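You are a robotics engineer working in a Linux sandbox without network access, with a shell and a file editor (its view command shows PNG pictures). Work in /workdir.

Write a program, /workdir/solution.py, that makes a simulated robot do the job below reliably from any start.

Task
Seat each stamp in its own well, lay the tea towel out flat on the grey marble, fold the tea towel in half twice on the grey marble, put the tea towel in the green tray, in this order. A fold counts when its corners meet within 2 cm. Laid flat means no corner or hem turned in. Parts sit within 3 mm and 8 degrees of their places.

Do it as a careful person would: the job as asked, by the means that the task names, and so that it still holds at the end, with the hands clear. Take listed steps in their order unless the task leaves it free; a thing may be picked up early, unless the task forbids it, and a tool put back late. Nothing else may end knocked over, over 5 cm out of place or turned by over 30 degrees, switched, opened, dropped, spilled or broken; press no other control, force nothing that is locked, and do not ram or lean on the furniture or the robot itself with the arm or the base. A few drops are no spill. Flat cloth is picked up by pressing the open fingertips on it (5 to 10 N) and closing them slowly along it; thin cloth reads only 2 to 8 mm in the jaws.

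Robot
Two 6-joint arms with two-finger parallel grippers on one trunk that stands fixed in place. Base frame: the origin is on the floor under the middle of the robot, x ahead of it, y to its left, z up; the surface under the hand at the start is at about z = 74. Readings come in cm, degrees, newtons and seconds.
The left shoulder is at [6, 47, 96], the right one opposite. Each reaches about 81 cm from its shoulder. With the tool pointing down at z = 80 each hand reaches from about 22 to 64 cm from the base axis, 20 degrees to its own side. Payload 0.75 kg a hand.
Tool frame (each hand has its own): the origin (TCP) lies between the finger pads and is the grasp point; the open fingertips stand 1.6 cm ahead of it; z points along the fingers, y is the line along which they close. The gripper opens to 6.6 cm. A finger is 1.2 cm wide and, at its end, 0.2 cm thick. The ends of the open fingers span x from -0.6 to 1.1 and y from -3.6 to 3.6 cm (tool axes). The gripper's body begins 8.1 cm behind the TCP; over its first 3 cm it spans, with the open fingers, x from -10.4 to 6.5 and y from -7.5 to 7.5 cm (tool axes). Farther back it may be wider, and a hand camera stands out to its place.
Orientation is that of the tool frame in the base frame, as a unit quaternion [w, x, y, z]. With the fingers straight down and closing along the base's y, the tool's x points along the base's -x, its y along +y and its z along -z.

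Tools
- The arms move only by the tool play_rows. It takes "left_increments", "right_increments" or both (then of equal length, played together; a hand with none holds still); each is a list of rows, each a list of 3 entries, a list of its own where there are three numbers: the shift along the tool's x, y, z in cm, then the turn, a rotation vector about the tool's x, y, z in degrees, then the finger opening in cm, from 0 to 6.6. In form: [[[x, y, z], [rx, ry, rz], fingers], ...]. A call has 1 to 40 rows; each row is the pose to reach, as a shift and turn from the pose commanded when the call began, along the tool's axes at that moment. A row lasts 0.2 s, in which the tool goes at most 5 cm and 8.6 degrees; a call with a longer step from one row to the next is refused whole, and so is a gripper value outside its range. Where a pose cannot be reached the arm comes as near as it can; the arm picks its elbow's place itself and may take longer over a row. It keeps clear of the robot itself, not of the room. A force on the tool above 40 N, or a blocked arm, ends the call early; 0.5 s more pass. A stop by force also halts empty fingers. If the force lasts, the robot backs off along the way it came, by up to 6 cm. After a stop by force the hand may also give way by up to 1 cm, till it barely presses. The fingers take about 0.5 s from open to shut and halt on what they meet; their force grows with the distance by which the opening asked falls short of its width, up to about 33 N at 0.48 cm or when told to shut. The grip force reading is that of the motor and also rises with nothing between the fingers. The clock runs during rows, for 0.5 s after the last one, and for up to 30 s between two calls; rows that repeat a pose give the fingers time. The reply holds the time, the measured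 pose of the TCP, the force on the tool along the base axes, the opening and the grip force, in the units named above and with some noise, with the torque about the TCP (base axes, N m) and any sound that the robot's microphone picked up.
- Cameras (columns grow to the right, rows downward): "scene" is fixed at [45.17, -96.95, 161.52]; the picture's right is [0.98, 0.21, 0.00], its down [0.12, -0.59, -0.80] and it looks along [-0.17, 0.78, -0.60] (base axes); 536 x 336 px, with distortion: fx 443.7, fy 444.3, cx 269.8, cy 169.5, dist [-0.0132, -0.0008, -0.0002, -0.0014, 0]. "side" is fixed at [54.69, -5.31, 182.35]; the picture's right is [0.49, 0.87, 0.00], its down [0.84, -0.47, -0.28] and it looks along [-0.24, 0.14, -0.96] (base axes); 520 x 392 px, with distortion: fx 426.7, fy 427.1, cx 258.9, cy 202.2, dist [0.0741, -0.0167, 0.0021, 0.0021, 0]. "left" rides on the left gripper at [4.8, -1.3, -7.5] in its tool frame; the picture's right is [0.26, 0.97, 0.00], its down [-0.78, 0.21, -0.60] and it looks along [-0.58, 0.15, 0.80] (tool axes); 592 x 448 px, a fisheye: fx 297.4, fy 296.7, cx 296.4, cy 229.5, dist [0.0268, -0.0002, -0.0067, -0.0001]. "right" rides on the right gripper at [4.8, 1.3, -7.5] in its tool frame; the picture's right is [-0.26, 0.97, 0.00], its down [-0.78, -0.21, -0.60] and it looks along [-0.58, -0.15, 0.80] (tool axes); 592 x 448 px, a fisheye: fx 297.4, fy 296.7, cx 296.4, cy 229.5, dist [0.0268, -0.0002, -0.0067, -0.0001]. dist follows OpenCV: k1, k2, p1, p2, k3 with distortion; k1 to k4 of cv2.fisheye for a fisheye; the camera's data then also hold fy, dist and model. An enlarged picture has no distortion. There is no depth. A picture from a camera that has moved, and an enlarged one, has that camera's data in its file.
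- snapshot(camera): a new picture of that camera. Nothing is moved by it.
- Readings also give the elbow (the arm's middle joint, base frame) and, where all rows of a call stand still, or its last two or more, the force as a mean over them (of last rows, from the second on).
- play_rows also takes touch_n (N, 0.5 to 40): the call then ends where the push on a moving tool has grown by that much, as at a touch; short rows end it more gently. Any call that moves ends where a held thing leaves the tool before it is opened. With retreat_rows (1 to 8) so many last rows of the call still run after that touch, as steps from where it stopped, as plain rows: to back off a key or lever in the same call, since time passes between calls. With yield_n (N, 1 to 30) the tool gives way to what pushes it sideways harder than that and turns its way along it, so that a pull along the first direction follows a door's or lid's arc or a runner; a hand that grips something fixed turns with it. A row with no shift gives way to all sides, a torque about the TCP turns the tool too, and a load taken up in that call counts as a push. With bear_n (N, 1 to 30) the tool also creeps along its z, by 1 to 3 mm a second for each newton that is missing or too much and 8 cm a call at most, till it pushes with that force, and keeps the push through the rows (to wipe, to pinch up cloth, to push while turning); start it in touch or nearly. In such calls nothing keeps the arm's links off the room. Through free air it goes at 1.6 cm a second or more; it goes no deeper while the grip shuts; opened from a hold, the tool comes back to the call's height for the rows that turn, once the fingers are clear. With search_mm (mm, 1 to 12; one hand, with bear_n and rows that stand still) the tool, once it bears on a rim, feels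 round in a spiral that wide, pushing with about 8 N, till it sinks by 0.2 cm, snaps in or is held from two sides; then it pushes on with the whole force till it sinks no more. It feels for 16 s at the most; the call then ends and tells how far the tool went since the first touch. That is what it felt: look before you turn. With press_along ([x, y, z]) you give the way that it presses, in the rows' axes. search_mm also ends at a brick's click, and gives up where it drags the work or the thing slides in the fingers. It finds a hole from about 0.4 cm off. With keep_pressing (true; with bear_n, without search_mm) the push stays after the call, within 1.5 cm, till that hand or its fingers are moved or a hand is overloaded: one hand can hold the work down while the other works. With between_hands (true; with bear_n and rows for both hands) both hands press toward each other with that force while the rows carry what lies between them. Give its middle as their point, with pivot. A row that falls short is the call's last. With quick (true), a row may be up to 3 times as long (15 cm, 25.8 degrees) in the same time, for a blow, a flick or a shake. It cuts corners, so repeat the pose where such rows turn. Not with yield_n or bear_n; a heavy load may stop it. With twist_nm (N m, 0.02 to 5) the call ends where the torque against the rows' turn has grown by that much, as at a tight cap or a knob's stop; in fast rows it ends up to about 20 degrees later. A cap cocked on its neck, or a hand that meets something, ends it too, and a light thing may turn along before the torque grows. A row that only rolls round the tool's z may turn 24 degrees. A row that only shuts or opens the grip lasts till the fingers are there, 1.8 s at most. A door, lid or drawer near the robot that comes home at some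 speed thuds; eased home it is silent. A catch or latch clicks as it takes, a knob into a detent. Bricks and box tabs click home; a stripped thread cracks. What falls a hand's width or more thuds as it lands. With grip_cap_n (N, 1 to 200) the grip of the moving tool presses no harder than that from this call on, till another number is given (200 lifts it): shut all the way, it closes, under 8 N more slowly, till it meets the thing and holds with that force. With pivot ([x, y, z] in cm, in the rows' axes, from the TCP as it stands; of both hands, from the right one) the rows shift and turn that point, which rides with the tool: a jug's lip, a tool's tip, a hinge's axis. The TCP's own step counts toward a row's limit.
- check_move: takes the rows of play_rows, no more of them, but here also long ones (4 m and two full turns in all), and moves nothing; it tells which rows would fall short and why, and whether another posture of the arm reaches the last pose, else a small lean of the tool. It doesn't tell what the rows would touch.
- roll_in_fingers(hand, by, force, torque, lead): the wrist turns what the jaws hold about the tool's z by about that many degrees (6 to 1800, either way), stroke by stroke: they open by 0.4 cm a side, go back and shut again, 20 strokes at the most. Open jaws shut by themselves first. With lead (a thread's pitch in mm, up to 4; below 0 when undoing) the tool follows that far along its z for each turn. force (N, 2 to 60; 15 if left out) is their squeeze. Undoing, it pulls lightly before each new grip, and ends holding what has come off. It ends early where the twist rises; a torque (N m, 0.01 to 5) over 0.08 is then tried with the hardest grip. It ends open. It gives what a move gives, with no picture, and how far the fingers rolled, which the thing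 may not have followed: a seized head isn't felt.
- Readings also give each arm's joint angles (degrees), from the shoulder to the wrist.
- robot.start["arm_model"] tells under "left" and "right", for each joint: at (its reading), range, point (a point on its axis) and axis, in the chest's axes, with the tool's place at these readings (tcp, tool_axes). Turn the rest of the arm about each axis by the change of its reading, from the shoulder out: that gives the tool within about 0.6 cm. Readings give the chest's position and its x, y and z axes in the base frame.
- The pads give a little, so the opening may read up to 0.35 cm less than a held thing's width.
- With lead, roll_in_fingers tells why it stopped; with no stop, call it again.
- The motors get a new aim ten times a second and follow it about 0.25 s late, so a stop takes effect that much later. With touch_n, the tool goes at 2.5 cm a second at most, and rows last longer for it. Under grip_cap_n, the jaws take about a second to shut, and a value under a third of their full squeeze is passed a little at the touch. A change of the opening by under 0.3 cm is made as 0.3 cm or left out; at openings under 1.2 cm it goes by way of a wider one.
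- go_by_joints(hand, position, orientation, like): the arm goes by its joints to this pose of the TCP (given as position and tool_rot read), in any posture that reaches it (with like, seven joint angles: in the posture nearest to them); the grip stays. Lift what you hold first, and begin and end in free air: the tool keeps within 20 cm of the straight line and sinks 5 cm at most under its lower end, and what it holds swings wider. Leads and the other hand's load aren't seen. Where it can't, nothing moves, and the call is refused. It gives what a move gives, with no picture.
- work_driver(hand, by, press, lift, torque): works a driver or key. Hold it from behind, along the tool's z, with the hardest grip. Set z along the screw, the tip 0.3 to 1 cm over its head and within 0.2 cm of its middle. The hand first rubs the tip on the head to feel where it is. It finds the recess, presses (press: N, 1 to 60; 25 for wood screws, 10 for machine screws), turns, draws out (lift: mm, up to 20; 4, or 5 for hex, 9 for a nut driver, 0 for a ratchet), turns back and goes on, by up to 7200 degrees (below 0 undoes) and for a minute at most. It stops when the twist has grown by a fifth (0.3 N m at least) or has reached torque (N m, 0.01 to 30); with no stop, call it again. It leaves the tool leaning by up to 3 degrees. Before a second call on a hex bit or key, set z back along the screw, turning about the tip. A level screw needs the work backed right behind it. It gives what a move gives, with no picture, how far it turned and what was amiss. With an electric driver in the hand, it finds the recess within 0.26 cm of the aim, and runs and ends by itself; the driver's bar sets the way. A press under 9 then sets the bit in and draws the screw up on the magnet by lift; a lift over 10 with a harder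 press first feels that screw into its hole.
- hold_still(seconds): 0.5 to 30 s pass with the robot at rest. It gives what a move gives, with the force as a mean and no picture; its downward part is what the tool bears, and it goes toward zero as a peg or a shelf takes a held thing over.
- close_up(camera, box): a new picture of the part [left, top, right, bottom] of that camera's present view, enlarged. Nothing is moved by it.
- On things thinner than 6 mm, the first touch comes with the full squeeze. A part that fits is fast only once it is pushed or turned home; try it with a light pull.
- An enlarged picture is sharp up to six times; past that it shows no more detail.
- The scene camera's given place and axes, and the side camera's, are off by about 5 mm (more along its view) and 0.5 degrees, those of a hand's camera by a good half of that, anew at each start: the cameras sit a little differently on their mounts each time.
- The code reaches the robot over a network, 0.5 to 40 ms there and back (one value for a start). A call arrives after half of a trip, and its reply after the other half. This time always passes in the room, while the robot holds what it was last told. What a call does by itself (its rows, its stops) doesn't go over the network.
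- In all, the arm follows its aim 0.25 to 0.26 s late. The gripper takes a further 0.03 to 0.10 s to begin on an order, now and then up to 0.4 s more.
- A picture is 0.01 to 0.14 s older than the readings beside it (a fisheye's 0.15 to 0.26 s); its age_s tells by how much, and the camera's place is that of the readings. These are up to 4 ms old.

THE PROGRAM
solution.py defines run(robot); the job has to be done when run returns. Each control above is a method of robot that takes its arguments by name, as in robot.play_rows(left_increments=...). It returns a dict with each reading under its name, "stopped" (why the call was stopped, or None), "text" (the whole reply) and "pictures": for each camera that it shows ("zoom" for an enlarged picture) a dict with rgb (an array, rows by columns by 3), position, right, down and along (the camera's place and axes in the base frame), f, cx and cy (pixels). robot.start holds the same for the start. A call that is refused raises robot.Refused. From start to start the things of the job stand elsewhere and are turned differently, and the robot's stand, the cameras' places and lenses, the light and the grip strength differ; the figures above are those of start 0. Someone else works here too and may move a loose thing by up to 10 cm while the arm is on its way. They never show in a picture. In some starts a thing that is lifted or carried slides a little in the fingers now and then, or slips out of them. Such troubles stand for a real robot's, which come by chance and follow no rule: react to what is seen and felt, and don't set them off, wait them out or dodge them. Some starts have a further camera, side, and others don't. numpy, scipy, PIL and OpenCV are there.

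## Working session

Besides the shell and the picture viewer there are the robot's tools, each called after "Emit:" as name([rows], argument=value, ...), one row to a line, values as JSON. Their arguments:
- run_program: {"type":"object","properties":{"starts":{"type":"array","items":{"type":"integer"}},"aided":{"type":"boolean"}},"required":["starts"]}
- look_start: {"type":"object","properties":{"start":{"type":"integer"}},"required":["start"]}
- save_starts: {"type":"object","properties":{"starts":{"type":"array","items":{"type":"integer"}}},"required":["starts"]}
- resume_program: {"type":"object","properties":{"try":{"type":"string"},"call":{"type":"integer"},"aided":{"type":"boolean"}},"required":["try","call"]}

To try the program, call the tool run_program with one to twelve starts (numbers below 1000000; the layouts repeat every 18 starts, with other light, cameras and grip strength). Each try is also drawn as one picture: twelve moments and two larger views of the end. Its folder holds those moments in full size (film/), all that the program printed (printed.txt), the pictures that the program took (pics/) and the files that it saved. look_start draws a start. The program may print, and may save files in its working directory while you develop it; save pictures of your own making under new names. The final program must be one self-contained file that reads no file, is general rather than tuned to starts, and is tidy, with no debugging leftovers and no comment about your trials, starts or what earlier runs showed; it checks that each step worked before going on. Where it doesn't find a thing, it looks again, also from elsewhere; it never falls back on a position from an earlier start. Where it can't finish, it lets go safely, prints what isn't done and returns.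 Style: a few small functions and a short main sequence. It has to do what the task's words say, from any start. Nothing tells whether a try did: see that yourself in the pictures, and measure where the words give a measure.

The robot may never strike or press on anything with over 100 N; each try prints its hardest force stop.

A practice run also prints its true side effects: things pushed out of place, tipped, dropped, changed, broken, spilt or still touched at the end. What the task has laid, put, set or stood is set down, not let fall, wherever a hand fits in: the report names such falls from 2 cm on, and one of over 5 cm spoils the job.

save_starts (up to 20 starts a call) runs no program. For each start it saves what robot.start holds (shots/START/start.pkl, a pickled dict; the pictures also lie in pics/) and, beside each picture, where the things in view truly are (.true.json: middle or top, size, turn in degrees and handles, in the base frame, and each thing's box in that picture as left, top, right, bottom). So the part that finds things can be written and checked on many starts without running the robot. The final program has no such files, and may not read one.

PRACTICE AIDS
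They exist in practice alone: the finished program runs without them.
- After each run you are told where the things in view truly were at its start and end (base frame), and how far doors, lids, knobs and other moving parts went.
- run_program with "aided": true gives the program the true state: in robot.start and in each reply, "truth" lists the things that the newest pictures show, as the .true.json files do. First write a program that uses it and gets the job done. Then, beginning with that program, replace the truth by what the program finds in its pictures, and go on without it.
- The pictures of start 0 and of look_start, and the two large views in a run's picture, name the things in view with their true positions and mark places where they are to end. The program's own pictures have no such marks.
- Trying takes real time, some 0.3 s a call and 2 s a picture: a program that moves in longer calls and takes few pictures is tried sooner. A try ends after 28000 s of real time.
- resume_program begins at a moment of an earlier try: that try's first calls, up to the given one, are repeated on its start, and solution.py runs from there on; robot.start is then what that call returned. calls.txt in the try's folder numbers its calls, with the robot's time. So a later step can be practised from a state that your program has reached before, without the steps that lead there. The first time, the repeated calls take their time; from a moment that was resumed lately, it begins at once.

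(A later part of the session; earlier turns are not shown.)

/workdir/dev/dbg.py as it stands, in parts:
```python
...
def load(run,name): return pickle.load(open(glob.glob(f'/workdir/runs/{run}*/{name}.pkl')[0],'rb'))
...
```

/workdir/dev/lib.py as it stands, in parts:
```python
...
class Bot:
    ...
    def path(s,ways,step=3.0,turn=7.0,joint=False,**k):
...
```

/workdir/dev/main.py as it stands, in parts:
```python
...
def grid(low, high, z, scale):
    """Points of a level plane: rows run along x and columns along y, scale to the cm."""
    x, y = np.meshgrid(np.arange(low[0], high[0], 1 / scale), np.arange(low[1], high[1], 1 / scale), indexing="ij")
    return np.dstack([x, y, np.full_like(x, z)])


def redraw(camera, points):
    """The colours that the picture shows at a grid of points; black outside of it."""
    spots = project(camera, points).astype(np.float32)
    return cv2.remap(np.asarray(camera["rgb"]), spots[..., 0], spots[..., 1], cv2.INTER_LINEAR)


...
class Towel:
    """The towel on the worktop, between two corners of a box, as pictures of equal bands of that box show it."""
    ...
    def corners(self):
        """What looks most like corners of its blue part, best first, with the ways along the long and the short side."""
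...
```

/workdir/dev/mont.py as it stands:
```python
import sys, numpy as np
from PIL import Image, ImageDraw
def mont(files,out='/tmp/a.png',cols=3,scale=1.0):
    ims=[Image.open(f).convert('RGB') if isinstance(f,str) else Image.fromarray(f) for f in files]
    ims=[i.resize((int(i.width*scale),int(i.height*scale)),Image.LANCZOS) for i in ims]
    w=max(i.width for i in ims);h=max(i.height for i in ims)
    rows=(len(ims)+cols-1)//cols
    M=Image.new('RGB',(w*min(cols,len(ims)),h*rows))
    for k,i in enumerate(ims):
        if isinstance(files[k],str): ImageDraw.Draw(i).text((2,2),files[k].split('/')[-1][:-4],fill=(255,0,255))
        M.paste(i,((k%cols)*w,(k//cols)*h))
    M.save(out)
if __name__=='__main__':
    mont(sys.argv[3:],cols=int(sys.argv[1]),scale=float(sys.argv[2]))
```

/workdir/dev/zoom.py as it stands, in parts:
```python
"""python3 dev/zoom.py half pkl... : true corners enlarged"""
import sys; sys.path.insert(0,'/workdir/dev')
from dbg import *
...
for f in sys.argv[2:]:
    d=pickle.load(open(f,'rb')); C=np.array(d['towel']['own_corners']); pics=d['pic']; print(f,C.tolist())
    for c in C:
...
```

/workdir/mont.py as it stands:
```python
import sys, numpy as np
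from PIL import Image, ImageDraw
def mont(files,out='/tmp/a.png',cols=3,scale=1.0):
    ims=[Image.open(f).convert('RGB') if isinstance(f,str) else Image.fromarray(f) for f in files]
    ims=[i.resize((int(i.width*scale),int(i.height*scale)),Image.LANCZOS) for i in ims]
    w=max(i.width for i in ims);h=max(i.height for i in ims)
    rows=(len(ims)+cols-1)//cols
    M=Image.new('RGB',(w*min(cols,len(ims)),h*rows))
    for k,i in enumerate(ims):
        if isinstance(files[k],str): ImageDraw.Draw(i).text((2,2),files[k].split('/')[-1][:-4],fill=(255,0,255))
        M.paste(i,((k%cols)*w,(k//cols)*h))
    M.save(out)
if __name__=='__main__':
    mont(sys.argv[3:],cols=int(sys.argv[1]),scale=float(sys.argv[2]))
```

```bash
cd /workdir && for i in 0 1 2 3 4 5 6 7 8 9 10 11; do grep -h FIRST runs/070_start$i/log.txt; python3 dev/brief.py runs/070_start$i | cut -c1-420; done
```

```text
FIRST ['left', 'right']
runs/070_start0 
  !FIRST ['left', 'right']
  
  74s SURVEY 0.24 mis18.53 18.53 z[0.0,0.0,0.0,2.7] | L:c0@4.0/w3.4/l1 ok[0.23]; 0.75,1,30; R:c2@1.1/w3.4/l7 ok[0.26]; 0.92,1,24; span44.1; 
  175s SURVEY 0.62 mis9.6 9.6 z[0.6,1.8,1.2,0.1] | L:c0@3.5/w3.4/l0 ok[0.2]; 0.63,-1,-78; span40.8; 
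  223s SURVEY 0.65 mis57.59 69.2 z[0.6,0.9,1.6,0.0] | none; none; none; none; L:c2@5.3/w5.5/l28 ok[0.38]; none; none; R:c0@2.9/w3.4/l34 ok[0.26]; 0.89,1,18; span41.9; 
  386s SURVEY 0.35 mis13.17 8.55 z[1.5,0.0,2.2,0.0] | none; none; none; none; L:c2@0.8/w3.4/l1 ok[0.29]; 0.89,1,-60; span47.6; 
  520s SURVEY 0.41 mis24.71 24.71 z[1.5,0.0,0.0,0.1] | L:c1@5.2/w3.4/l0 ok[0.26]; 0.48,-1,-138; span40.4; 
  569s SURVEY 0.67 mis7.06 7.58 z[1.5,0.1,0.1,0.8] | 
  !FAILED Trouble('the towel could not be laid flat')
  END 569 /2058
FIRST ['left', 'right']
runs/070_start1 
  !FIRST ['left', 'right']
  
  74s SURVEY 0.21 mis18.94 18.94 z[0.0,0.0,0.0,1.5] | L:c0@2.4/w3.4/l1 ok[0.2]; 0.82,1,30; none; none; R:c2@0.6/w3.4/l6 ok[0.2]; 0.68,1,0; span47.8; 
  197s SURVEY 0.47 mis11.12 11.12 z[0.4,0.4,0.5,0.1] | L:c3@2.9/w3.4/l1 ok[0.26]; 0.72,-1,-150; span40.7; 
  248s SURVEY 0.96 mis1.07 12.56 z[0.2,0.0,0.5,0.0] | none; none; none; none; none; none; L:c1@1.4/w5.5/l1 ok[0.24]; R:c3@2.1/w3.4/l25 ok[0.2]; 0.7,1,12; span47.9; 
  376s SURVEY 0.44 mis10.18 10.18 z[0.3,1.1,0.0,1.8] | none; L:c1@1.3/w3.4/l1 ok[0.64]; 0.64,1,-90; span45.8; 
  457s SURVEY 0.62 mis11.39 11.39 z[0.0,2.2,0.0,1.5] | L:c2@0.9/w3.4/l1 ok[0.42]; 0.74,-1,-132; span38.0; 
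  501s SURVEY 0.98 mis2.49 11.87 z[1.4,1.4,0.0,0.0] | 
  !FAILED Trouble('the towel could not be laid flat')
  END 501 /1502
FIRST ['left', 'right']
runs/070_start2 
  !FIRST ['left', 'right']
  
  76s SURVEY 0.2 mis16.54 15.92 z[0.0,0.0,0.0,2.5] | L:c0@4.1/w3.4/l1 ok[0.26]; 0.59,1,24; R:c2@1.6/w3.4/l17 ok[0.3]; 0.77,1,24; span41.3; 
  168s SURVEY 0.43 mis11.87 4.65 z[2.4,1.0,1.8,0.1] | L:c3@2.0/w3.4/l1 ok[0.26]; 0.6,-1,-126; span40.6; 
  219s SURVEY 0.34 mis16.18 5.84 z[3.0,0.0,0.8,0.2] | none; none; L:c0@4.9/w5.5/l1 ok[0.22]; R:c2@1.7/w3.4/l32 ok[0.26]; 0.9,1,30; span41.2; 
  329s SURVEY 0.54 mis9.46 7.47 z[0.0,1.1,2.5,2.3] | none; none; L:c3@2.8/w3.4/l1 ok[0.3]; 0.77,1,-42; span41.0; 
  439s SURVEY 0.81 mis5.25 11.23 z[1.3,1.2,2.2,0.3] | none; none; none; none; L:c3@4.1/w3.4/l1 ok[0.26]; 0.51,1,180; span44.7; 
  575s SURVEY 0.54 mis14.36 14.36 z[2.4,0.0,2.0,0.4] | L:c3@1.7/w3.4/l1 ok[0.26]; 0.74,-1,-126; span41.0; 
  625s SURVEY 0.96 mis0.81 11.94 z[1.5,0.0,0.2,0.7] | L:c3@19.9/w3.4/l1 R:c1@11.8/w3.4/l9 ok[0.22]; L:c0@9.9/w6.4/l1 R:c2@19.7/w6.4/l13 ok[0.37]; 
  ![766.6s/2585s] under left at [36.57 23.22 76.68] off [0.23 0.21 0.05] F[-9.7, 8.0, 8.5] gap 3.59 q[ 19  30 126
  
  !under [[50.4,13.8,74.7],[35.6,13.2,74.1],[38.0,9.0,75.2],[42.8,9.8,74.1]] 77.1 MAX 14.8 01/23 14.8 5.0 03/12 8
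  
  ![768.4s/2596s] shut left at [36.39 23.89 75.93] off [0.03 0.07 0.02] F[2.3, -1.6, 1.6] gap 0.18 q[ 18  31 126 
  
  !shut [[50.4,13.8,74.7],[35.6,13.2,74.1],[38.0,9.0,75.2],[42.8,9.8,74.1]] 77.1 MAX 14.8 01/23 14.8 5.0 03/12 8.
  ok[0.18]; 
  !end [[53.2,54.2,76.2],[42.0,46.9,74.1],[45.0,46.9,75.8],[51.2,47.3,75.5]] 78.3 MAX 13.5 01/23 13.5 6.2 03/12 7
  
  !tray  {'centre': [39.6, 56.6, 75.1], 'yaw': -78.0, 'tilt': 0, 'foot_top_z': [74.0, 76.2]}
  END 770 /2604
FIRST ['left', 'right']
runs/070_start3 
  !FIRST ['left', 'right']
  
  76s SURVEY 0.21 mis18.18 18.18 z[0.0,0.0,0.0,0.0] | L:c0@2.9/w3.4/l0 ok[0.27]; 0.81,1,36; none; none; none; R:c2@1.1/w3.4/l16 ok[0.23]; 0.84,1,6; span48.0; 
  236s SURVEY 0.51 mis9.22 8.27 z[1.3,0.7,1.3,0.0] | L:c3@2.2/w3.4/l1 ok[0.27]; 0.8,-1,-114; span40.8; 
  285s SURVEY 0.98 mis0.6 12.21 z[0.4,0.0,0.0,0.1] | L:c3@19.9/w3.4/l1 
  !note: 314.9 play_rows ["right hand out of reach, approached as far as the arm can: row 8 (row 8: the arm would
  
  !note: 315.8 play_rows ["right hand out of reach, approached as far as the arm can: row 2 (row 2: the arm would
  R:c1@9.8/w3.4/l10 ok[0.19]; 
  !note: 343.8 play_rows ['stopped in row 34 (right hand): the held thing left the tool; the commanded pose is no
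  
  !FAILED Trouble('the arms were held up')
  END 336 /988
FIRST ['right', 'left']
runs/070_start4 
  !FIRST ['right', 'left']
  
  74s SURVEY 0.21 mis15.45 15.12 z[0.0,0.0,0.0,3.1] | R:c0@2.9/w3.4/l13 ok[0.26]; 0.82,1,30; L:c2@1.3/w3.4/l1 ok[0.26]; 0.91,1,-72; span47.7; 
  168s SURVEY 0.52 mis8.86 8.67 z[2.3,0.2,0.0,0.6] | L:c1@1.1/w3.4/l1 ok[0.29]; 0.76,-1,-138; span40.8; 
  216s SURVEY 0.98 mis0.67 12.25 z[0.2,0.0,0.0,0.0] | L:c0@20.6/w3.4/l1 R:c3@19.8/w3.4/l11 ok[0.23]; L:c3@12.4/w6.4/l1 R:c3@21.9/w6.4/l9 ok[0.41]; 
  ![359.3s/1059s] under left at [36.4  18.27 76.72] off [ 0.21 -0.04  0.09] F[-6.2, 5.7, 5.8] gap 3.6 q[ 26  33 1
  
  !under [[42.6,1.7,74.7],[44.5,3.0,74.3],[44.4,4.1,74.3],[42.4,3.1,74.1]] 77.7 MAX 3.0 01/23 2.3 2.2 03/12 1.5 1
  
  ![361.0s/1067s] shut left at [36.21 18.99 76.16] off [-0.08 -0.12  0.25] F[-3.5, -1.4, 7.0] gap 0.35 q[ 25  33 
  
  !shut [[42.6,2.4,74.9],[44.4,3.8,74.4],[44.4,4.4,74.3],[42.4,3.3,74.1]] 77.3 MAX 2.8 01/23 2.3 2.3 03/12 1.2 0.
  ok[0.26]; 
  !end [[48.9,41.7,75.4],[50.4,43.5,75.1],[50.4,43.4,74.8],[48.8,42.4,74.5]] 77.4 MAX 2.4 01/23 2.4 1.9 03/12 1.1
  
  !tray  None
  END 362 /1073
FIRST ['right', 'left']
runs/070_start5 
  !FIRST ['right', 'left']
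  
  73s SURVEY 0.23 mis20.5 20.5 z[0.0,0.0,0.0,0.1] | R:c0@2.6/w3.4/l15 ok[0.27]; 0.85,1,36; none; none; L:c2@1.0/w3.4/l1 ok[0.27]; 0.85,1,-90; span48.0; 
  205s SURVEY 0.42 mis12.47 12.47 z[2.0,0.1,0.0,2.2] | L:c1@1.7/w3.4/l1 ok[0.27]; 0.81,-1,-132; span40.6; 
  254s SURVEY 0.98 mis0.66 12.21 z[0.1,0.0,0.0,0.0] | L:c1@20.2/w3.4/l1 R:c2@20.4/w3.4/l10 ok[0.24]; L:c3@12.1/w6.4/l1 R:c3@21.6/w6.4/l9 ok[0.41]; 
  ![392.0s/1188s] under left at [35.12 18.22 76.74] off [0.06 0.06 0.11] F[-5.2, 4.2, 6.1] gap 3.56 q[ 27  31 123
  
  !under [[43.3,1.2,75.1],[45.3,3.0,74.4],[45.2,4.1,74.1],[43.7,2.5,74.1]] 76.7 MAX 3.6 01/23 2.8 2.2 03/12 1.7 1
  
  ![393.7s/1195s] shut left at [34.94 18.94 76.04] off [-0.17 -0.02  0.13] F[-0.1, -1.2, 5.8] gap 0.27 q[ 26  32 
  
  !shut [[43.4,2.0,75.3],[45.3,3.7,74.5],[45.3,4.3,74.1],[43.7,2.7,74.1]] 76.9 MAX 3.2 01/23 2.7 2.3 03/12 1.4 0.
  ok[0.27]; 
  !end [[51.2,41.1,75.8],[52.7,43.4,75.0],[52.4,42.7,74.5],[51.2,41.3,74.5]] 77.5 MAX 2.9 01/23 2.9 1.8 03/12 1.3
  
  !tray  {'centre': [40.1, 47.7, 75.1], 'yaw': -83.0, 'tilt': 0, 'foot_top_z': [74.0, 76.2]}
  END 395 /1200
FIRST ['left', 'right']
runs/070_start6 
  !FIRST ['left', 'right']
  
  73s SURVEY 0.22 mis16.45 16.45 z[0.0,0.0,0.0,2.7] | L:c0@4.0/w3.4/l0 MISS[0.0]; L:c0@4.9/w4.2/l1 MISS[0.0]; L:c0@2.1/w5.0/l1 ok[0.25]; 0.62,1,24; none; R:c2@1.0/w3.4/l23 ok[0.3]; 0.75,1,24; span47.2; 
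  218s SURVEY 0.46 mis9.47 9.47 z[1.4,0.1,1.4,0.2] | L:c3@2.8/w3.4/l1 ok[0.18]; 0.65,-1,-120; span40.4; 
  267s SURVEY 0.4 mis13.26 13.26 z[1.3,0.1,0.2,1.6] | none; none; L:c2@1.5/w5.5/l36 ok[0.32]; R:c0@2.9/w3.4/l1 ok[0.37]; 0.6,1,24; span45.8; 
  367s SURVEY 0.52 mis11.73 11.73 z[2.7,0.0,0.2,0.0] | L:c1@1.2/w3.4/l1 ok[0.25]; 0.84,-1,-120; span40.5; 
  415s SURVEY 0.9 mis2.43 12.12 z[0.0,0.0,0.0,2.2] | 
  !FAILED Trouble('the towel could not be laid flat')
  END 415 /1423
FIRST ['right', 'left']
runs/070_start7 
  !FIRST ['right', 'left']
  
  75s SURVEY 0.2 mis20.49 20.49 z[0.0,0.0,0.0,4.0] | R:c0@2.7/w3.4/l22 ok[0.27]; 0.82,1,24; none; none; L:c2@0.3/w3.4/l1 ok[0.27]; 0.62,1,-60; span46.6; 
  206s SURVEY 0.59 mis11.37 12.75 z[2.1,0.0,1.7,0.1] | L:c1@1.3/w3.4/l1 ok[0.27]; 0.8,-1,-138; span40.9; 
  256s SURVEY 0.97 mis0.75 12.29 z[0.3,0.0,0.9,0.0] | L:c0@20.2/w3.4/l3 R:c3@20.0/w3.4/l13 ok[0.23]; L:c1@11.8/w6.4/l1 R:c1@22.2/w6.4/l9 ok[0.31]; 
  ![389.8s/1203s] under left at [36.73 18.07 76.73] off [0.09 0.05 0.1 ] F[-6.3, 4.9, 4.6] gap 3.59 q[ 27  32 121
  
  !under [[44.2,2.0,75.2],[44.9,3.8,74.3],[46.5,5.4,74.1],[44.2,2.3,74.1]] 76.7 MAX 4.2 01/23 2.1 3.9 03/12 1.1 2
  
  ![391.5s/1211s] shut left at [36.69 18.92 75.86] off [ 0.03  0.09 -0.04] F[0.6, -1.7, 3.5] gap 0.2 q[ 25  33 12
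  
  !shut [[44.3,2.1,75.2],[44.9,4.1,74.3],[46.5,5.4,74.1],[44.2,2.3,74.1]] 77.0 MAX 4.1 01/23 2.3 3.9 03/12 1.1 2.
  ok[0.2]; 
  !end [[50.3,38.3,76.2],[51.1,41.2,74.8],[52.2,40.8,74.5],[50.1,38.1,75.6]] 77.7 MAX 3.6 01/23 3.3 3.6 03/12 0.7
  
  !tray  {'centre': [40.4, 47.6, 75.1], 'yaw': -89.0, 'tilt': 0, 'foot_top_z': [74.0, 76.2]}
  END 393 /1216
FIRST ['left', 'right']
runs/070_start8 
  !FIRST ['left', 'right']
  
  73s SURVEY 0.21 mis16.12 16.12 z[0.0,0.0,0.0,2.9] | none; R:c0@2.8/w3.4/l1 ok[0.27]; 0.85,1,30; none; none; none; none; 
  !no trailing corner of the towel was found; starting anew
  
  205s SURVEY 0.23 mis18.0 18.0 z[4.5,0.0,0.4,2.8] | none; none; none; none; 
  !the towel is not where it was expected; starting anew
  
  250s SURVEY 0.23 mis17.66 17.66 z[4.5,0.0,0.4,2.8] | 
  !FAILED Trouble('the towel could not be laid flat')
  END 250 /676
FIRST ['left', 'right']
runs/070_start9 
  !FIRST ['left', 'right']
  
  73s SURVEY 0.2 mis17.57 17.57 z[0.0,0.0,0.0,3.3] | L:c0@3.7/w3.4/l1 MISS[0.0]; L:c0@3.5/w4.2/l1 ok[0.16]; 0.67,1,30; none; R:c2@1.2/w3.4/l7 ok[0.23]; 0.81,1,6; span47.8; 
  201s SURVEY 0.39 mis12.64 7.06 z[0.0,0.7,1.4,0.6] | none; none; none; none; none; L:c0@2.9/w3.4/l1 ok[0.43]; 0.74,1,-84; span47.2; 
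  340s SURVEY 0.35 mis17.04 17.04 z[0.0,0.3,1.5,0.0] | L:c3@0.5/w3.4/l1 ok[0.31]; 0.52,-1,-108; span40.6; 
  383s SURVEY 0.95 mis1.75 12.19 z[2.9,0.0,0.0,0.0] | none; R:c2@0.7/w3.4/l19 ok[0.23]; 0.75,1,90; none; none; none; L:c3@6.0/w3.4/l1 ok[0.27]; 0.76,-1,-42; span44.0; 
  551s SURVEY 0.48 mis13.0 13.0 z[4.4,0.0,1.5,0.0] | none; none; none; L:c3@0.4/w3.4/l1 ok[0.35]; 0.53,-1,-72; span41.9; 
  677s SURVEY 0.85 mis4.77 12.45 z[1.5,0.1,1.5,1.0] | none; none; none; none; L:c3@0.8/w3.4/l1 ok[0.31]; 0.51,-1,-72; span42.2; 
  806s SURVEY 0.86 mis3.62 12.14 z[1.4,0.1,1.8,1.2] | 
  !no long edge of the towel lies free; starting anew
  
  828s SURVEY 0.66 mis6.92 13.15 z[1.4,0.1,1.4,1.1] | 
  !FAILED Trouble('the towel could not be laid flat')
  END 828 /2991
FIRST ['left', 'right']
runs/070_start10 
  !FIRST ['left', 'right']
  
  76s SURVEY 0.21 mis18.0 16.23 z[0.0,0.0,0.0,3.4] | L:c0@4.2/w3.4/l1 MISS[0.02]; L:c0@4.4/w4.2/l1 ok[0.18]; 0.65,1,36; R:c2@1.0/w3.4/l1 ok[0.27]; 0.96,1,24; span48.0; 
  198s SURVEY 0.51 mis12.7 8.77 z[0.0,0.1,1.2,1.4] | none; none; none; none; 
  !no trailing corner of the towel was found; starting anew
  
  303s SURVEY 0.19 mis20.49 20.49 z[0.0,1.5,4.1,0.0] | none; none; none; none; L:c1@4.1/w3.4/l11 ok[0.3]; 0.75,1,150; none; none; none; none; 
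  !no trailing corner of the towel was found; starting anew
  
  458s SURVEY 0.15 mis22.15 22.15 z[0.0,0.4,0.0,0.0] | 
  !FAILED Trouble('the towel could not be laid flat')
  END 458 /1452
FIRST ['left', 'right']
runs/070_start11 
  !FIRST ['left', 'right']
  
  74s SURVEY 0.2 mis18.08 18.08 z[0.0,0.0,0.0,3.7] | L:c0@2.6/w3.4/l1 ok[0.19]; 0.83,1,30; R:c2@1.7/w3.4/l1 ok[0.24]; 0.64,1,-18; span47.6; 
  163s SURVEY 0.51 mis9.12 9.12 z[0.0,0.1,1.4,2.6] | L:c0@3.3/w3.4/l1 ok[0.3]; 0.69,1,-36; span47.9; 
  236s SURVEY 0.28 mis15.54 11.8 z[0.0,0.2,1.5,0.0] | L:c3@6.8/w3.4/l0 ok[0.27]; 0.66,-1,-90; span41.2; 
  282s SURVEY 0.4 mis10.67 10.67 z[4.8,0.0,0.0,0.0] | none; R:c2@1.2/w3.4/l15 ok[0.32]; 0.62,1,48; none; none; none; L:c3@7.5/w3.4/l1 ok[0.38]; 0.86,-1,-48; span45.2; 
  451s SURVEY 0.51 mis9.23 9.23 z[3.4,0.0,2.2,0.0] | none; none; none; L:c3@2.1/w3.4/l1 ok[0.27]; 0.8,-1,-48; span42.3; 
  583s SURVEY 0.96 mis3.67 12.36 z[0.4,0.9,3.0,1.3] | none; none; none; none; L:c3@6.4/w3.4/l1 ok[0.46]; 0.58,-1,-24; span45.5; 
  722s SURVEY 0.71 mis5.63 9.06 z[1.7,0.8,2.6,0.0] | 
  !no long edge of the towel lies free; starting anew
  
  744s SURVEY 0.57 mis9.03 5.19 z[2.3,0.8,3.4,0.0] | 
  !FAILED Trouble('the towel could not be laid flat')
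  END 744 /2633
```

```bash
cd /workdir && for i in 4 5 7 3; do echo == $i; sed -n '/CHECKPOINT flat/,$p' runs/070_start$i/log.txt | cut -c1-260 | grep -v 'under\|shut\|tray'; grep -B1 'CHECKPOINT flat' runs/070_start$i/log.txt | head -1 | cut -c1-260; done; ls runs/070_start4/dbg
```

```text
== 4
CHECKPOINT flat call 142 time 218.3
[234s/683] pinch left spot [53.3 13.9] miss [ 0.2 -0.1  0.2] lean 1 w 3.4 gap 0.26 nearest c0 20.6
[246s/717] slide_into_reach (array([28.99,  8.35]), array([52.45, 20.16])) [[62.5,2.2,74.2],[48.8,38.6,74.2],[19.2,29.1,73.8],[34.1,-9.3,74.1]] 0.9 top 76.8
[262s/770] pinch right spot [28.7  9.2] miss [-0.   0.4  0.2] lean 11 w 3.4 gap 0.23 nearest c3 19.8
[263s/773] lift right True [0.23] [[62.5,2.4,74.2],[47.5,38.8,74.2],[18.6,27.6,73.3],[34.3,-9.3,74.1]] 0.89 top 77.8
[276s/824] let_go left right [[57.2,15.4,75.0],[56.5,16.7,74.1],[25.2,18.2,74.1],[26.4,17.2,74.4]] 0.5 top 76.4
[283s/833] see_folded sides [31.45 20.54 31.04 20.85] misfit 0.96 [[57.2,15.4,75.0],[56.5,16.7,74.1],[25.2,18.2,74.1],[26.4,17.2,74.4]] 0.5 top 76.4 MAX 32.1 01/23 1.7 1.6 03/12 30.9 31.3
CHECKPOINT half call 175 time 283.9
[306s/887] pinch left spot [41.2 16.3] miss [ 0.2 -0.1  0.3] lean 1 w 6.4 gap 0.43 nearest c3 12.4
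[328s/973] pinch right spot [40.6 -1.3] miss [0.1 0.2 0.2] lean 9 w 6.4 gap 0.49 nearest c3 21.9
[329s/978] lift right True [0.41] [[55.2,14.9,74.6],[54.0,16.6,74.3],[29.0,18.5,74.1],[29.7,17.3,74.2]] 0.41 top 79.5
[341s/1035] let_go left right [[42.6,1.7,74.7],[44.5,3.0,74.3],[44.4,4.1,74.3],[42.4,3.1,74.1]] 0.26 top 77.7
[348s/1043] see_folded sides [20.1  16.68 20.67 15.06] misfit 1.59 [[42.6,1.7,74.7],[44.5,3.0,74.3],[44.4,4.1,74.3],[42.4,3.1,74.1]] 0.26 top 77.7 MAX 3.0 01/23 2.3 2.2 03/12 1.5 1.1
CHECKPOINT packet call 200 time 348.8
[362s/1073] lift left True [0.26] [[42.9,3.4,75.0],[44.6,4.8,74.4],[44.6,5.3,74.3],[42.6,4.2,74.1]] 0.25 top 78.7
    end [[48.9,41.7,75.4],[50.4,43.5,75.1],[50.4,43.4,74.8],[48.8,42.4,74.5]] 77.4 MAX 2.4 01/23 2.4 1.9 03/12 1.1 0.3
[216s/647] survey sides [42.42 30.63 43.16 31.02] misfit 0.67 12.25 hem -1 [[55.5,-7.9,74.3],[55.1,36.0,74.1],[24.3,36.3,74.1],[25.5,-7.9,74.1]] 0.98 top 75.3
== 5
CHECKPOINT flat call 156 time 255.5
[271s/801] pinch left spot [52.6 13. ] miss [ 0.5 -0.1  0.2] lean 1 w 3.4 gap 0.24 nearest c1 20.2
[282s/839] slide_into_reach (array([28.18,  8.6 ]), array([52.52, 18.47])) [[62.3,-0.7,74.1],[50.2,37.8,74.1],[20.4,29.9,74.1],[32.5,-10.4,74.1]] 0.93 top 76.5
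[299s/894] pinch right spot [28.2  9.4] miss [-0.1  0.2  0.3] lean 10 w 3.4 gap 0.27 nearest c2 20.4
[300s/898] lift right True [0.24] [[62.3,-0.6,74.2],[49.2,38.0,74.1],[19.8,28.2,74.1],[32.7,-10.4,74.1]] 0.91 top 78.0
[313s/948] let_go left right [[56.7,15.8,75.2],[55.6,17.6,74.5],[24.6,17.8,74.1],[25.8,17.3,74.1]] 0.51 top 76.4
[320s/957] see_folded sides [30.61 21.11 31.67 20.41] misfit 1.14 [[56.7,15.8,75.2],[55.6,17.6,74.5],[24.6,17.8,74.1],[25.8,17.3,74.1]] 0.51 top 76.4 MAX 32.2 01/23 2.2 1.3 03/12 31.0 31.0
CHECKPOINT half call 189 time 320.7
[342s/1014] pinch left spot [40.1 17. ] miss [ 0.3 -0.   0.3] lean 1 w 6.4 gap 0.43 nearest c3 12.1
[361s/1084] pinch right spot [40.  -0.7] miss [0.3 0.2 0.3] lean 9 w 6.4 gap 0.41 nearest c3 21.6
[362s/1089] lift right True [0.41] [[54.7,15.6,75.1],[53.3,17.4,74.4],[28.2,18.0,74.1],[28.7,17.0,74.1]] 0.41 top 79.4
[374s/1164] let_go left right [[43.3,1.2,75.1],[45.3,3.0,74.4],[45.2,4.2,74.1],[43.7,2.5,74.1]] 0.27 top 76.7
[381s/1172] see_folded sides [20.43 16.65 21.48 15.71] misfit 1.58 [[43.3,1.2,75.1],[45.3,3.0,74.4],[45.2,4.2,74.1],[43.7,2.5,74.1]] 0.27 top 76.7 MAX 3.7 01/23 2.8 2.3 03/12 1.7 1.2
CHECKPOINT packet call 214 time 381.6
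[395s/1200] lift left True [0.27] [[43.6,2.8,75.3],[45.5,4.6,74.5],[45.4,5.2,74.1],[43.9,3.6,74.1]] 0.25 top 78.4
    end [[51.2,41.1,75.8],[52.7,43.4,75.0],[52.4,42.7,74.5],[51.2,41.3,74.5]] 77.5 MAX 2.9 01/23 2.9 1.8 03/12 1.3 0.9
[254s/767] survey sides [42.42 30.85 43.35 30.97] misfit 0.66 12.21 hem -1 [[55.3,-9.4,74.2],[55.2,34.6,74.1],[24.6,35.4,74.1],[24.8,-9.1,74.1]] 0.98 top 75.3
== 7
CHECKPOINT flat call 155 time 257.4
[274s/850] pinch left spot [53.6 12.5] miss [ 0.3 -0.1  0.1] lean 3 w 3.4 gap 0.27 nearest c0 20.2
[284s/888] slide_into_reach (array([29.27,  8.28]), array([53.6 , 17.74])) [[62.9,-0.1,74.3],[53.3,35.4,74.1],[22.5,30.9,75.1],[33.9,-10.4,74.1]] 0.9 top 76.8
[301s/946] pinch right spot [28.7  9.7] miss [0.1 0.4 0.2] lean 13 w 3.4 gap 0.27 nearest c3 20.0
[302s/950] lift right True [0.23] [[62.4,-0.1,74.2],[52.4,35.8,74.1],[21.9,29.5,75.1],[33.2,-9.5,74.1]] 0.88 top 77.8
[315s/999] let_go left right [[57.0,17.1,75.1],[55.5,18.0,74.1],[24.8,17.1,75.2],[25.9,17.1,74.1]] 0.51 top 75.5
[322s/1007] see_folded sides [30.88 20.75 31.86 20.88] misfit 1.27 [[57.0,17.1,75.1],[55.5,18.0,74.1],[24.8,17.1,75.2],[25.9,17.1,74.1]] 0.51 top 75.5 MAX 32.2 01/23 2.0 1.6 03/12 31.1 30.7
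CHECKPOINT half call 188 time 323.2
[345s/1067] pinch left spot [41.3 16. ] miss [ 0.3 -0.   0.2] lean 1 w 6.4 gap 0.43 nearest c1 11.8
[358s/1114] pinch right spot [41.4 -1.8] miss [0.2 0.1 0.2] lean 9 w 6.4 gap 0.31 nearest c1 22.2
[359s/1121] lift right True [0.31] [[54.9,15.9,75.1],[53.4,16.7,74.1],[28.0,16.6,75.3],[28.4,16.3,74.2]] 0.41 top 79.6
[371s/1183] let_go left right [[44.2,2.0,75.2],[44.9,3.8,74.3],[46.5,5.4,74.1],[44.2,2.3,74.1]] 0.27 top 76.7
[378s/1190] see_folded sides [21.26 17.16 21.44 15.42] misfit 1.95 [[44.2,2.0,75.2],[44.9,3.8,74.3],[46.5,5.4,74.1],[44.2,2.3,74.1]] 0.27 top 76.7 MAX 4.2 01/23 2.1 3.9 03/12 1.1 2.3
CHECKPOINT packet call 213 time 379.2
[393s/1216] lift left True [0.2] [[44.3,2.5,75.2],[45.1,4.7,74.2],[46.6,5.9,74.1],[44.2,2.8,74.1]] 0.27 top 78.6
    end [[50.3,38.3,76.2],[51.1,41.2,74.8],[52.2,40.8,74.5],[50.1,38.1,75.6]] 77.7 MAX 3.6 01/23 3.3 3.6 03/12 0.7 1.2
[256s/812] survey sides [42.39 30.36 42.88 31.08] misfit 0.75 12.29 hem -1 [[55.7,-9.0,74.4],[55.0,35.3,74.1],[24.6,35.1,75.0],[25.6,-8.9,74.1]] 0.97 top 75.4
== 3
CHECKPOINT flat call 164 time 287.0
[308s/907] pinch left spot [53.3 16. ] miss [ 0.2 -0.1  0.1] lean 1 w 3.4 gap 0.27 nearest c3 19.9
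   note: 314.9 play_rows ["right hand out of reach, approached as far as the arm can: row 8 (row 8: the arm would meet the robot's body; short by 0.6 cm and 0.0 degrees)"]
   note: 315.8 play_rows ["right hand out of reach, approached as far as the arm can: row 2 (row 2: the arm would meet the robot's body; short by 0.7 cm and 1.0 degrees)"]
[318s/935] slide_into_reach (array([29.19,  9.09]), array([50.81, 23.43])) [[27.2,38.9,74.5],[25.7,-5.3,74.1],[56.6,-5.3,74.1],[57.5,35.4,74.3]] 0.96 top 76.7
[334s/984] pinch right spot [27.3  6. ] miss [0.4 0.7 0.2] lean 10 w 3.4 gap 0.23 nearest c1 9.8
[336s/988] lift right True [0.19] [[26.6,37.6,74.5],[23.9,-1.3,74.1],[54.7,-5.6,74.1],[57.4,35.4,74.3]] 0.9 top 77.5
   note: 343.8 play_rows ['stopped in row 34 (right hand): the held thing left the tool; the commanded pose is now the measured one']
FAILED Trouble('the arms were held up')
[285s/860] survey sides [42.34 30.49 43.29 30.97] misfit 0.6 12.21 hem 1 [[26.1,39.1,74.5],[25.0,-5.3,74.1],[55.2,-6.6,74.1],[56.3,37.3,74.2]] 0.98 top 75.1
001.pkl
001_survey.jpg
002.pkl
002_survey.jpg
003.pkl
003_take_corner.jpg
004.pkl
004_take_corner.jpg
005.pkl
005_take_corner.jpg
006.pkl
006_survey.jpg
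007.pkl
007_take_corner.jpg
008.pkl
008_survey.jpg
009.pkl
009_fold_across.jpg
010.pkl
010_see_folded.jpg
011.pkl
011_see_folded.jpg
012.pkl
012_put_in_tray.jpg
```

```bash
cd /workdir && python3 dev/mont.py 4 1 runs/070_start4/dbg/00[168]*.jpg runs/070_start4/dbg/01[012]*.jpg runs/070_start5/dbg/*see_folded.jpg && python3 -c "
from PIL import Image; print(Image.open('/tmp/a.png').size)"
```

```text
(1488, 602)
```

View /tmp/a.png

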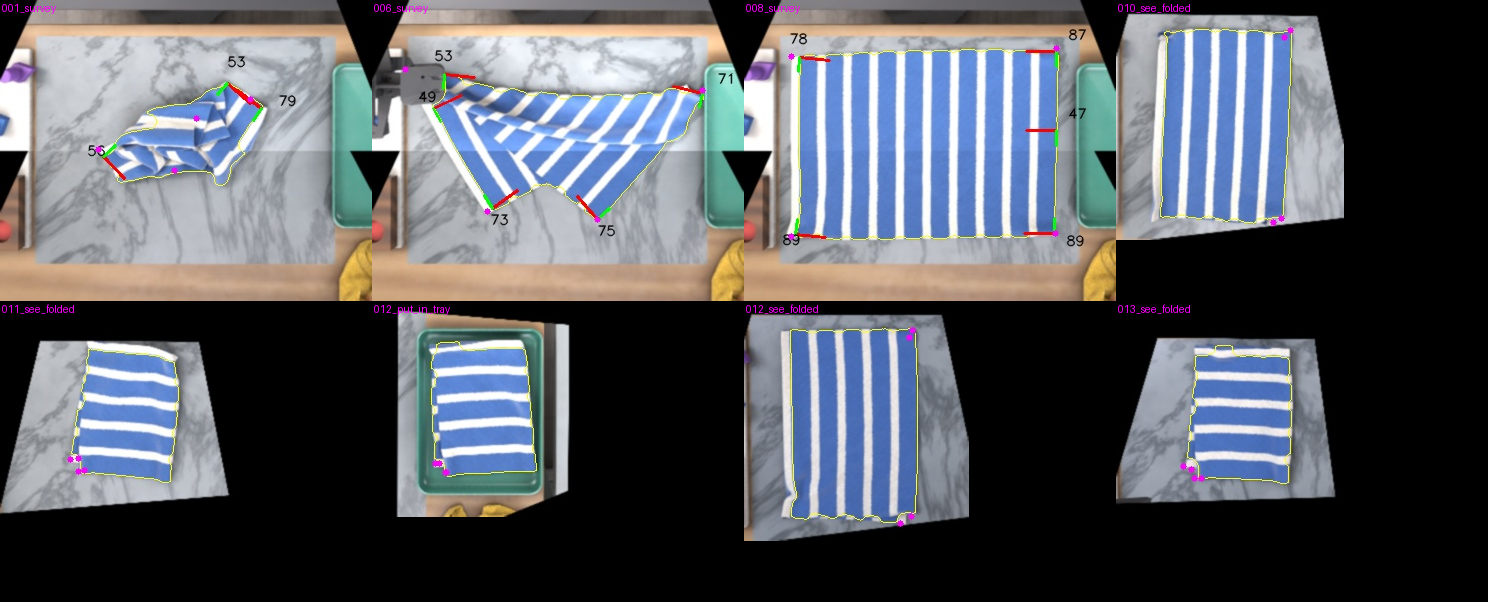

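```bash
cd /workdir && for i in 0 1 2 3 6 9 10 11; do echo $i $(ls runs/070_start$i/dbg/*.jpg | head -14 | xargs -n1 basename | sed 's/.jpg//; s/take_corner/tc/'); done; cat dev/mont.py
```

```text
0 001_survey 002_survey 003_tc 004_tc 005_tc 006_survey 007_tc 008_survey 009_tc 010_tc 011_tc 012_tc 013_tc 014_tc
1 001_survey 002_survey 003_tc 004_tc 005_tc 006_tc 007_survey 008_tc 009_survey 010_tc 011_tc 012_tc 013_tc 014_tc
2 001_survey 002_survey 003_tc 004_tc 005_tc 006_survey 007_tc 008_survey 009_tc 010_tc 011_tc 012_tc 013_survey 014_tc
3 001_survey 002_survey 003_tc 004_tc 005_tc 006_tc 007_tc 008_tc 009_survey 010_tc 011_survey 012_fold_across
6 001_survey 002_survey 003_tc 004_tc 005_tc 006_tc 007_tc 008_tc 009_tc 010_survey 011_tc 012_survey 013_tc 014_tc
9 001_survey 002_survey 003_tc 004_tc 005_tc 006_tc 007_tc 008_survey 009_tc 010_tc 011_tc 012_tc 013_tc 014_tc
10 001_survey 002_survey 003_tc 004_tc 005_tc 006_tc 007_survey 008_tc 009_tc 010_tc 011_tc 012_survey 013_tc 014_tc
11 001_survey 002_survey 003_tc 004_tc 005_survey 006_tc 007_survey 008_tc 009_survey 010_tc 011_tc 012_tc 013_tc 014_tc
import sys, numpy as np
from PIL import Image, ImageDraw
def mont(files,out='/tmp/a.png',cols=3,scale=1.0):
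    ims=[Image.open(f).convert('RGB') if isinstance(f,str) else Image.fromarray(f) for f in files]
    ims=[i.resize((int(i.width*scale),int(i.height*scale)),Image.LANCZOS) for i in ims]
    w=max(i.width for i in ims);h=max(i.height for i in ims)
    rows=(len(ims)+cols-1)//cols
    M=Image.new('RGB',(w*min(cols,len(ims)),h*rows))
    for k,i in enumerate(ims):
        if isinstance(files[k],str): ImageDraw.Draw(i).text((2,2),files[k].split('/')[-1][:-4],fill=(255,0,255))
        M.paste(i,((k%cols)*w,(k//cols)*h))
    M.save(out)
if __name__=='__main__':
    mont(sys.argv[3:],cols=int(sys.argv[1]),scale=float(sys.argv[2]))
```

```bash
cd /workdir && f(){ s=$1; shift; for n in "$@"; do ls runs/070_start$s/dbg/$(printf %03d $n)_*.jpg; done; }; python3 dev/mont.py 5 1 $(f 0 3 4 5 6 8) $(f 2 3 4 5 6 8) $(f 6 3 4 9 10 12) $(f 9 3 4 7 8 9) $(f 10 3 4 6 7 8)
```

```text
(no output)
```

View /tmp/a.png

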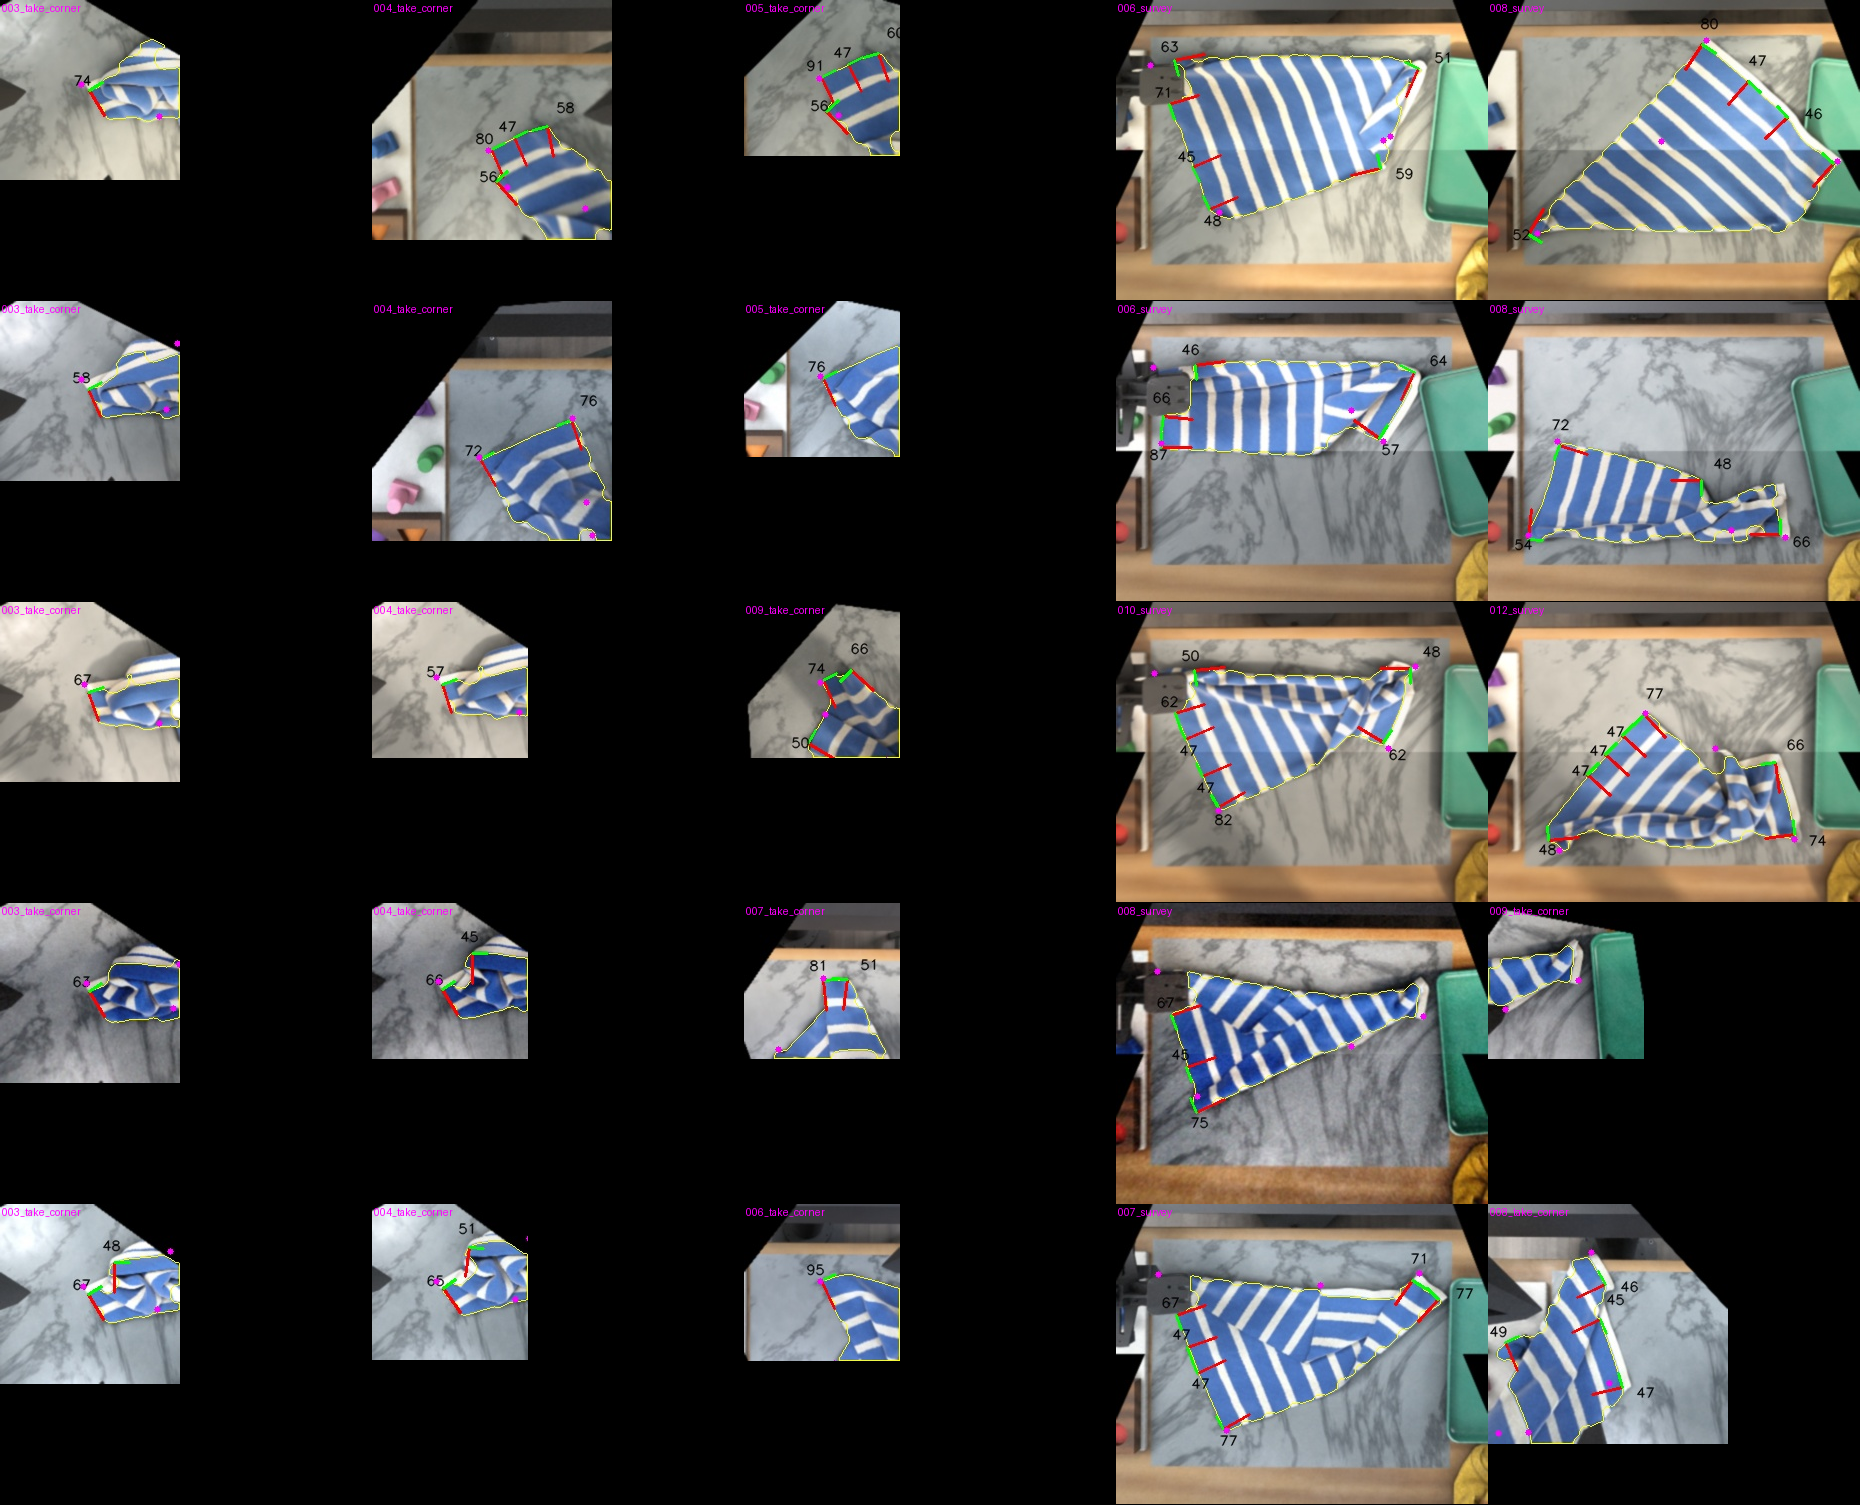

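```bash
cd /workdir && cat dev/zoom.py; cat > /tmp/z.py <<'E'
import sys; sys.path.insert(0,'/workdir/dev')
from main import *
import pickle, mont
ims=[]
for s in (0,2,6,9,10,1,3,4,5,7,8,11):
    n=3 if s!=8 else 4
    d=pickle.load(open(f'runs/070_start{s}/dbg/{n:03d}.pkl','rb'))
    c=np.array(d['towel']['own_corners']); c0=c[0,:2]
    pts=grid(c0-[4,3],c0+[9,10],74.1,24); im=redraw(d['pic'][0],pts).copy()
    T=Towel(d['pic'],d['low'],d['high']); px=lambda p:tuple(np.int32((np.asarray(p)[:2]-pts[0,0,:2])[::-1]*24).tolist())
    cv2.circle(im,px(c0),4,(255,0,255),-1)
    for k in T.corners()[:3]:
        if k.score>0.45:
            cv2.line(im,px(k.place),px(k.place+3*k.along),(255,0,0),1); cv2.line(im,px(k.place),px(k.place+2*k.across),(0,255,0),1)
    cv2.putText(im,f'{s} z{c[0,2]} cam{np.round(d["pic"][0]["position"][:2]-c0)}',(2,14),0,0.5,(255,255,0),1)
    ims.append(im)
mont.mont(ims,cols=6)
E
python3 /tmp/z.py
```

```text
"""python3 dev/zoom.py half pkl... : true corners enlarged"""
import sys; sys.path.insert(0,'/workdir/dev')
from dbg import *
from mont import mont
half=float(sys.argv[1]); ims=[]
for f in sys.argv[2:]:
    d=pickle.load(open(f,'rb')); C=np.array(d['towel']['own_corners']); pics=d['pic']; print(f,C.tolist())
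    for c in C:
        pic=pics[-1] if c[0]>41 else pics[0]
        ims.append(redraw(pic,grid(c[:2]-half,c[:2]+half,74.1,120/half))[:240,:240])
mont(ims,cols=8)
```

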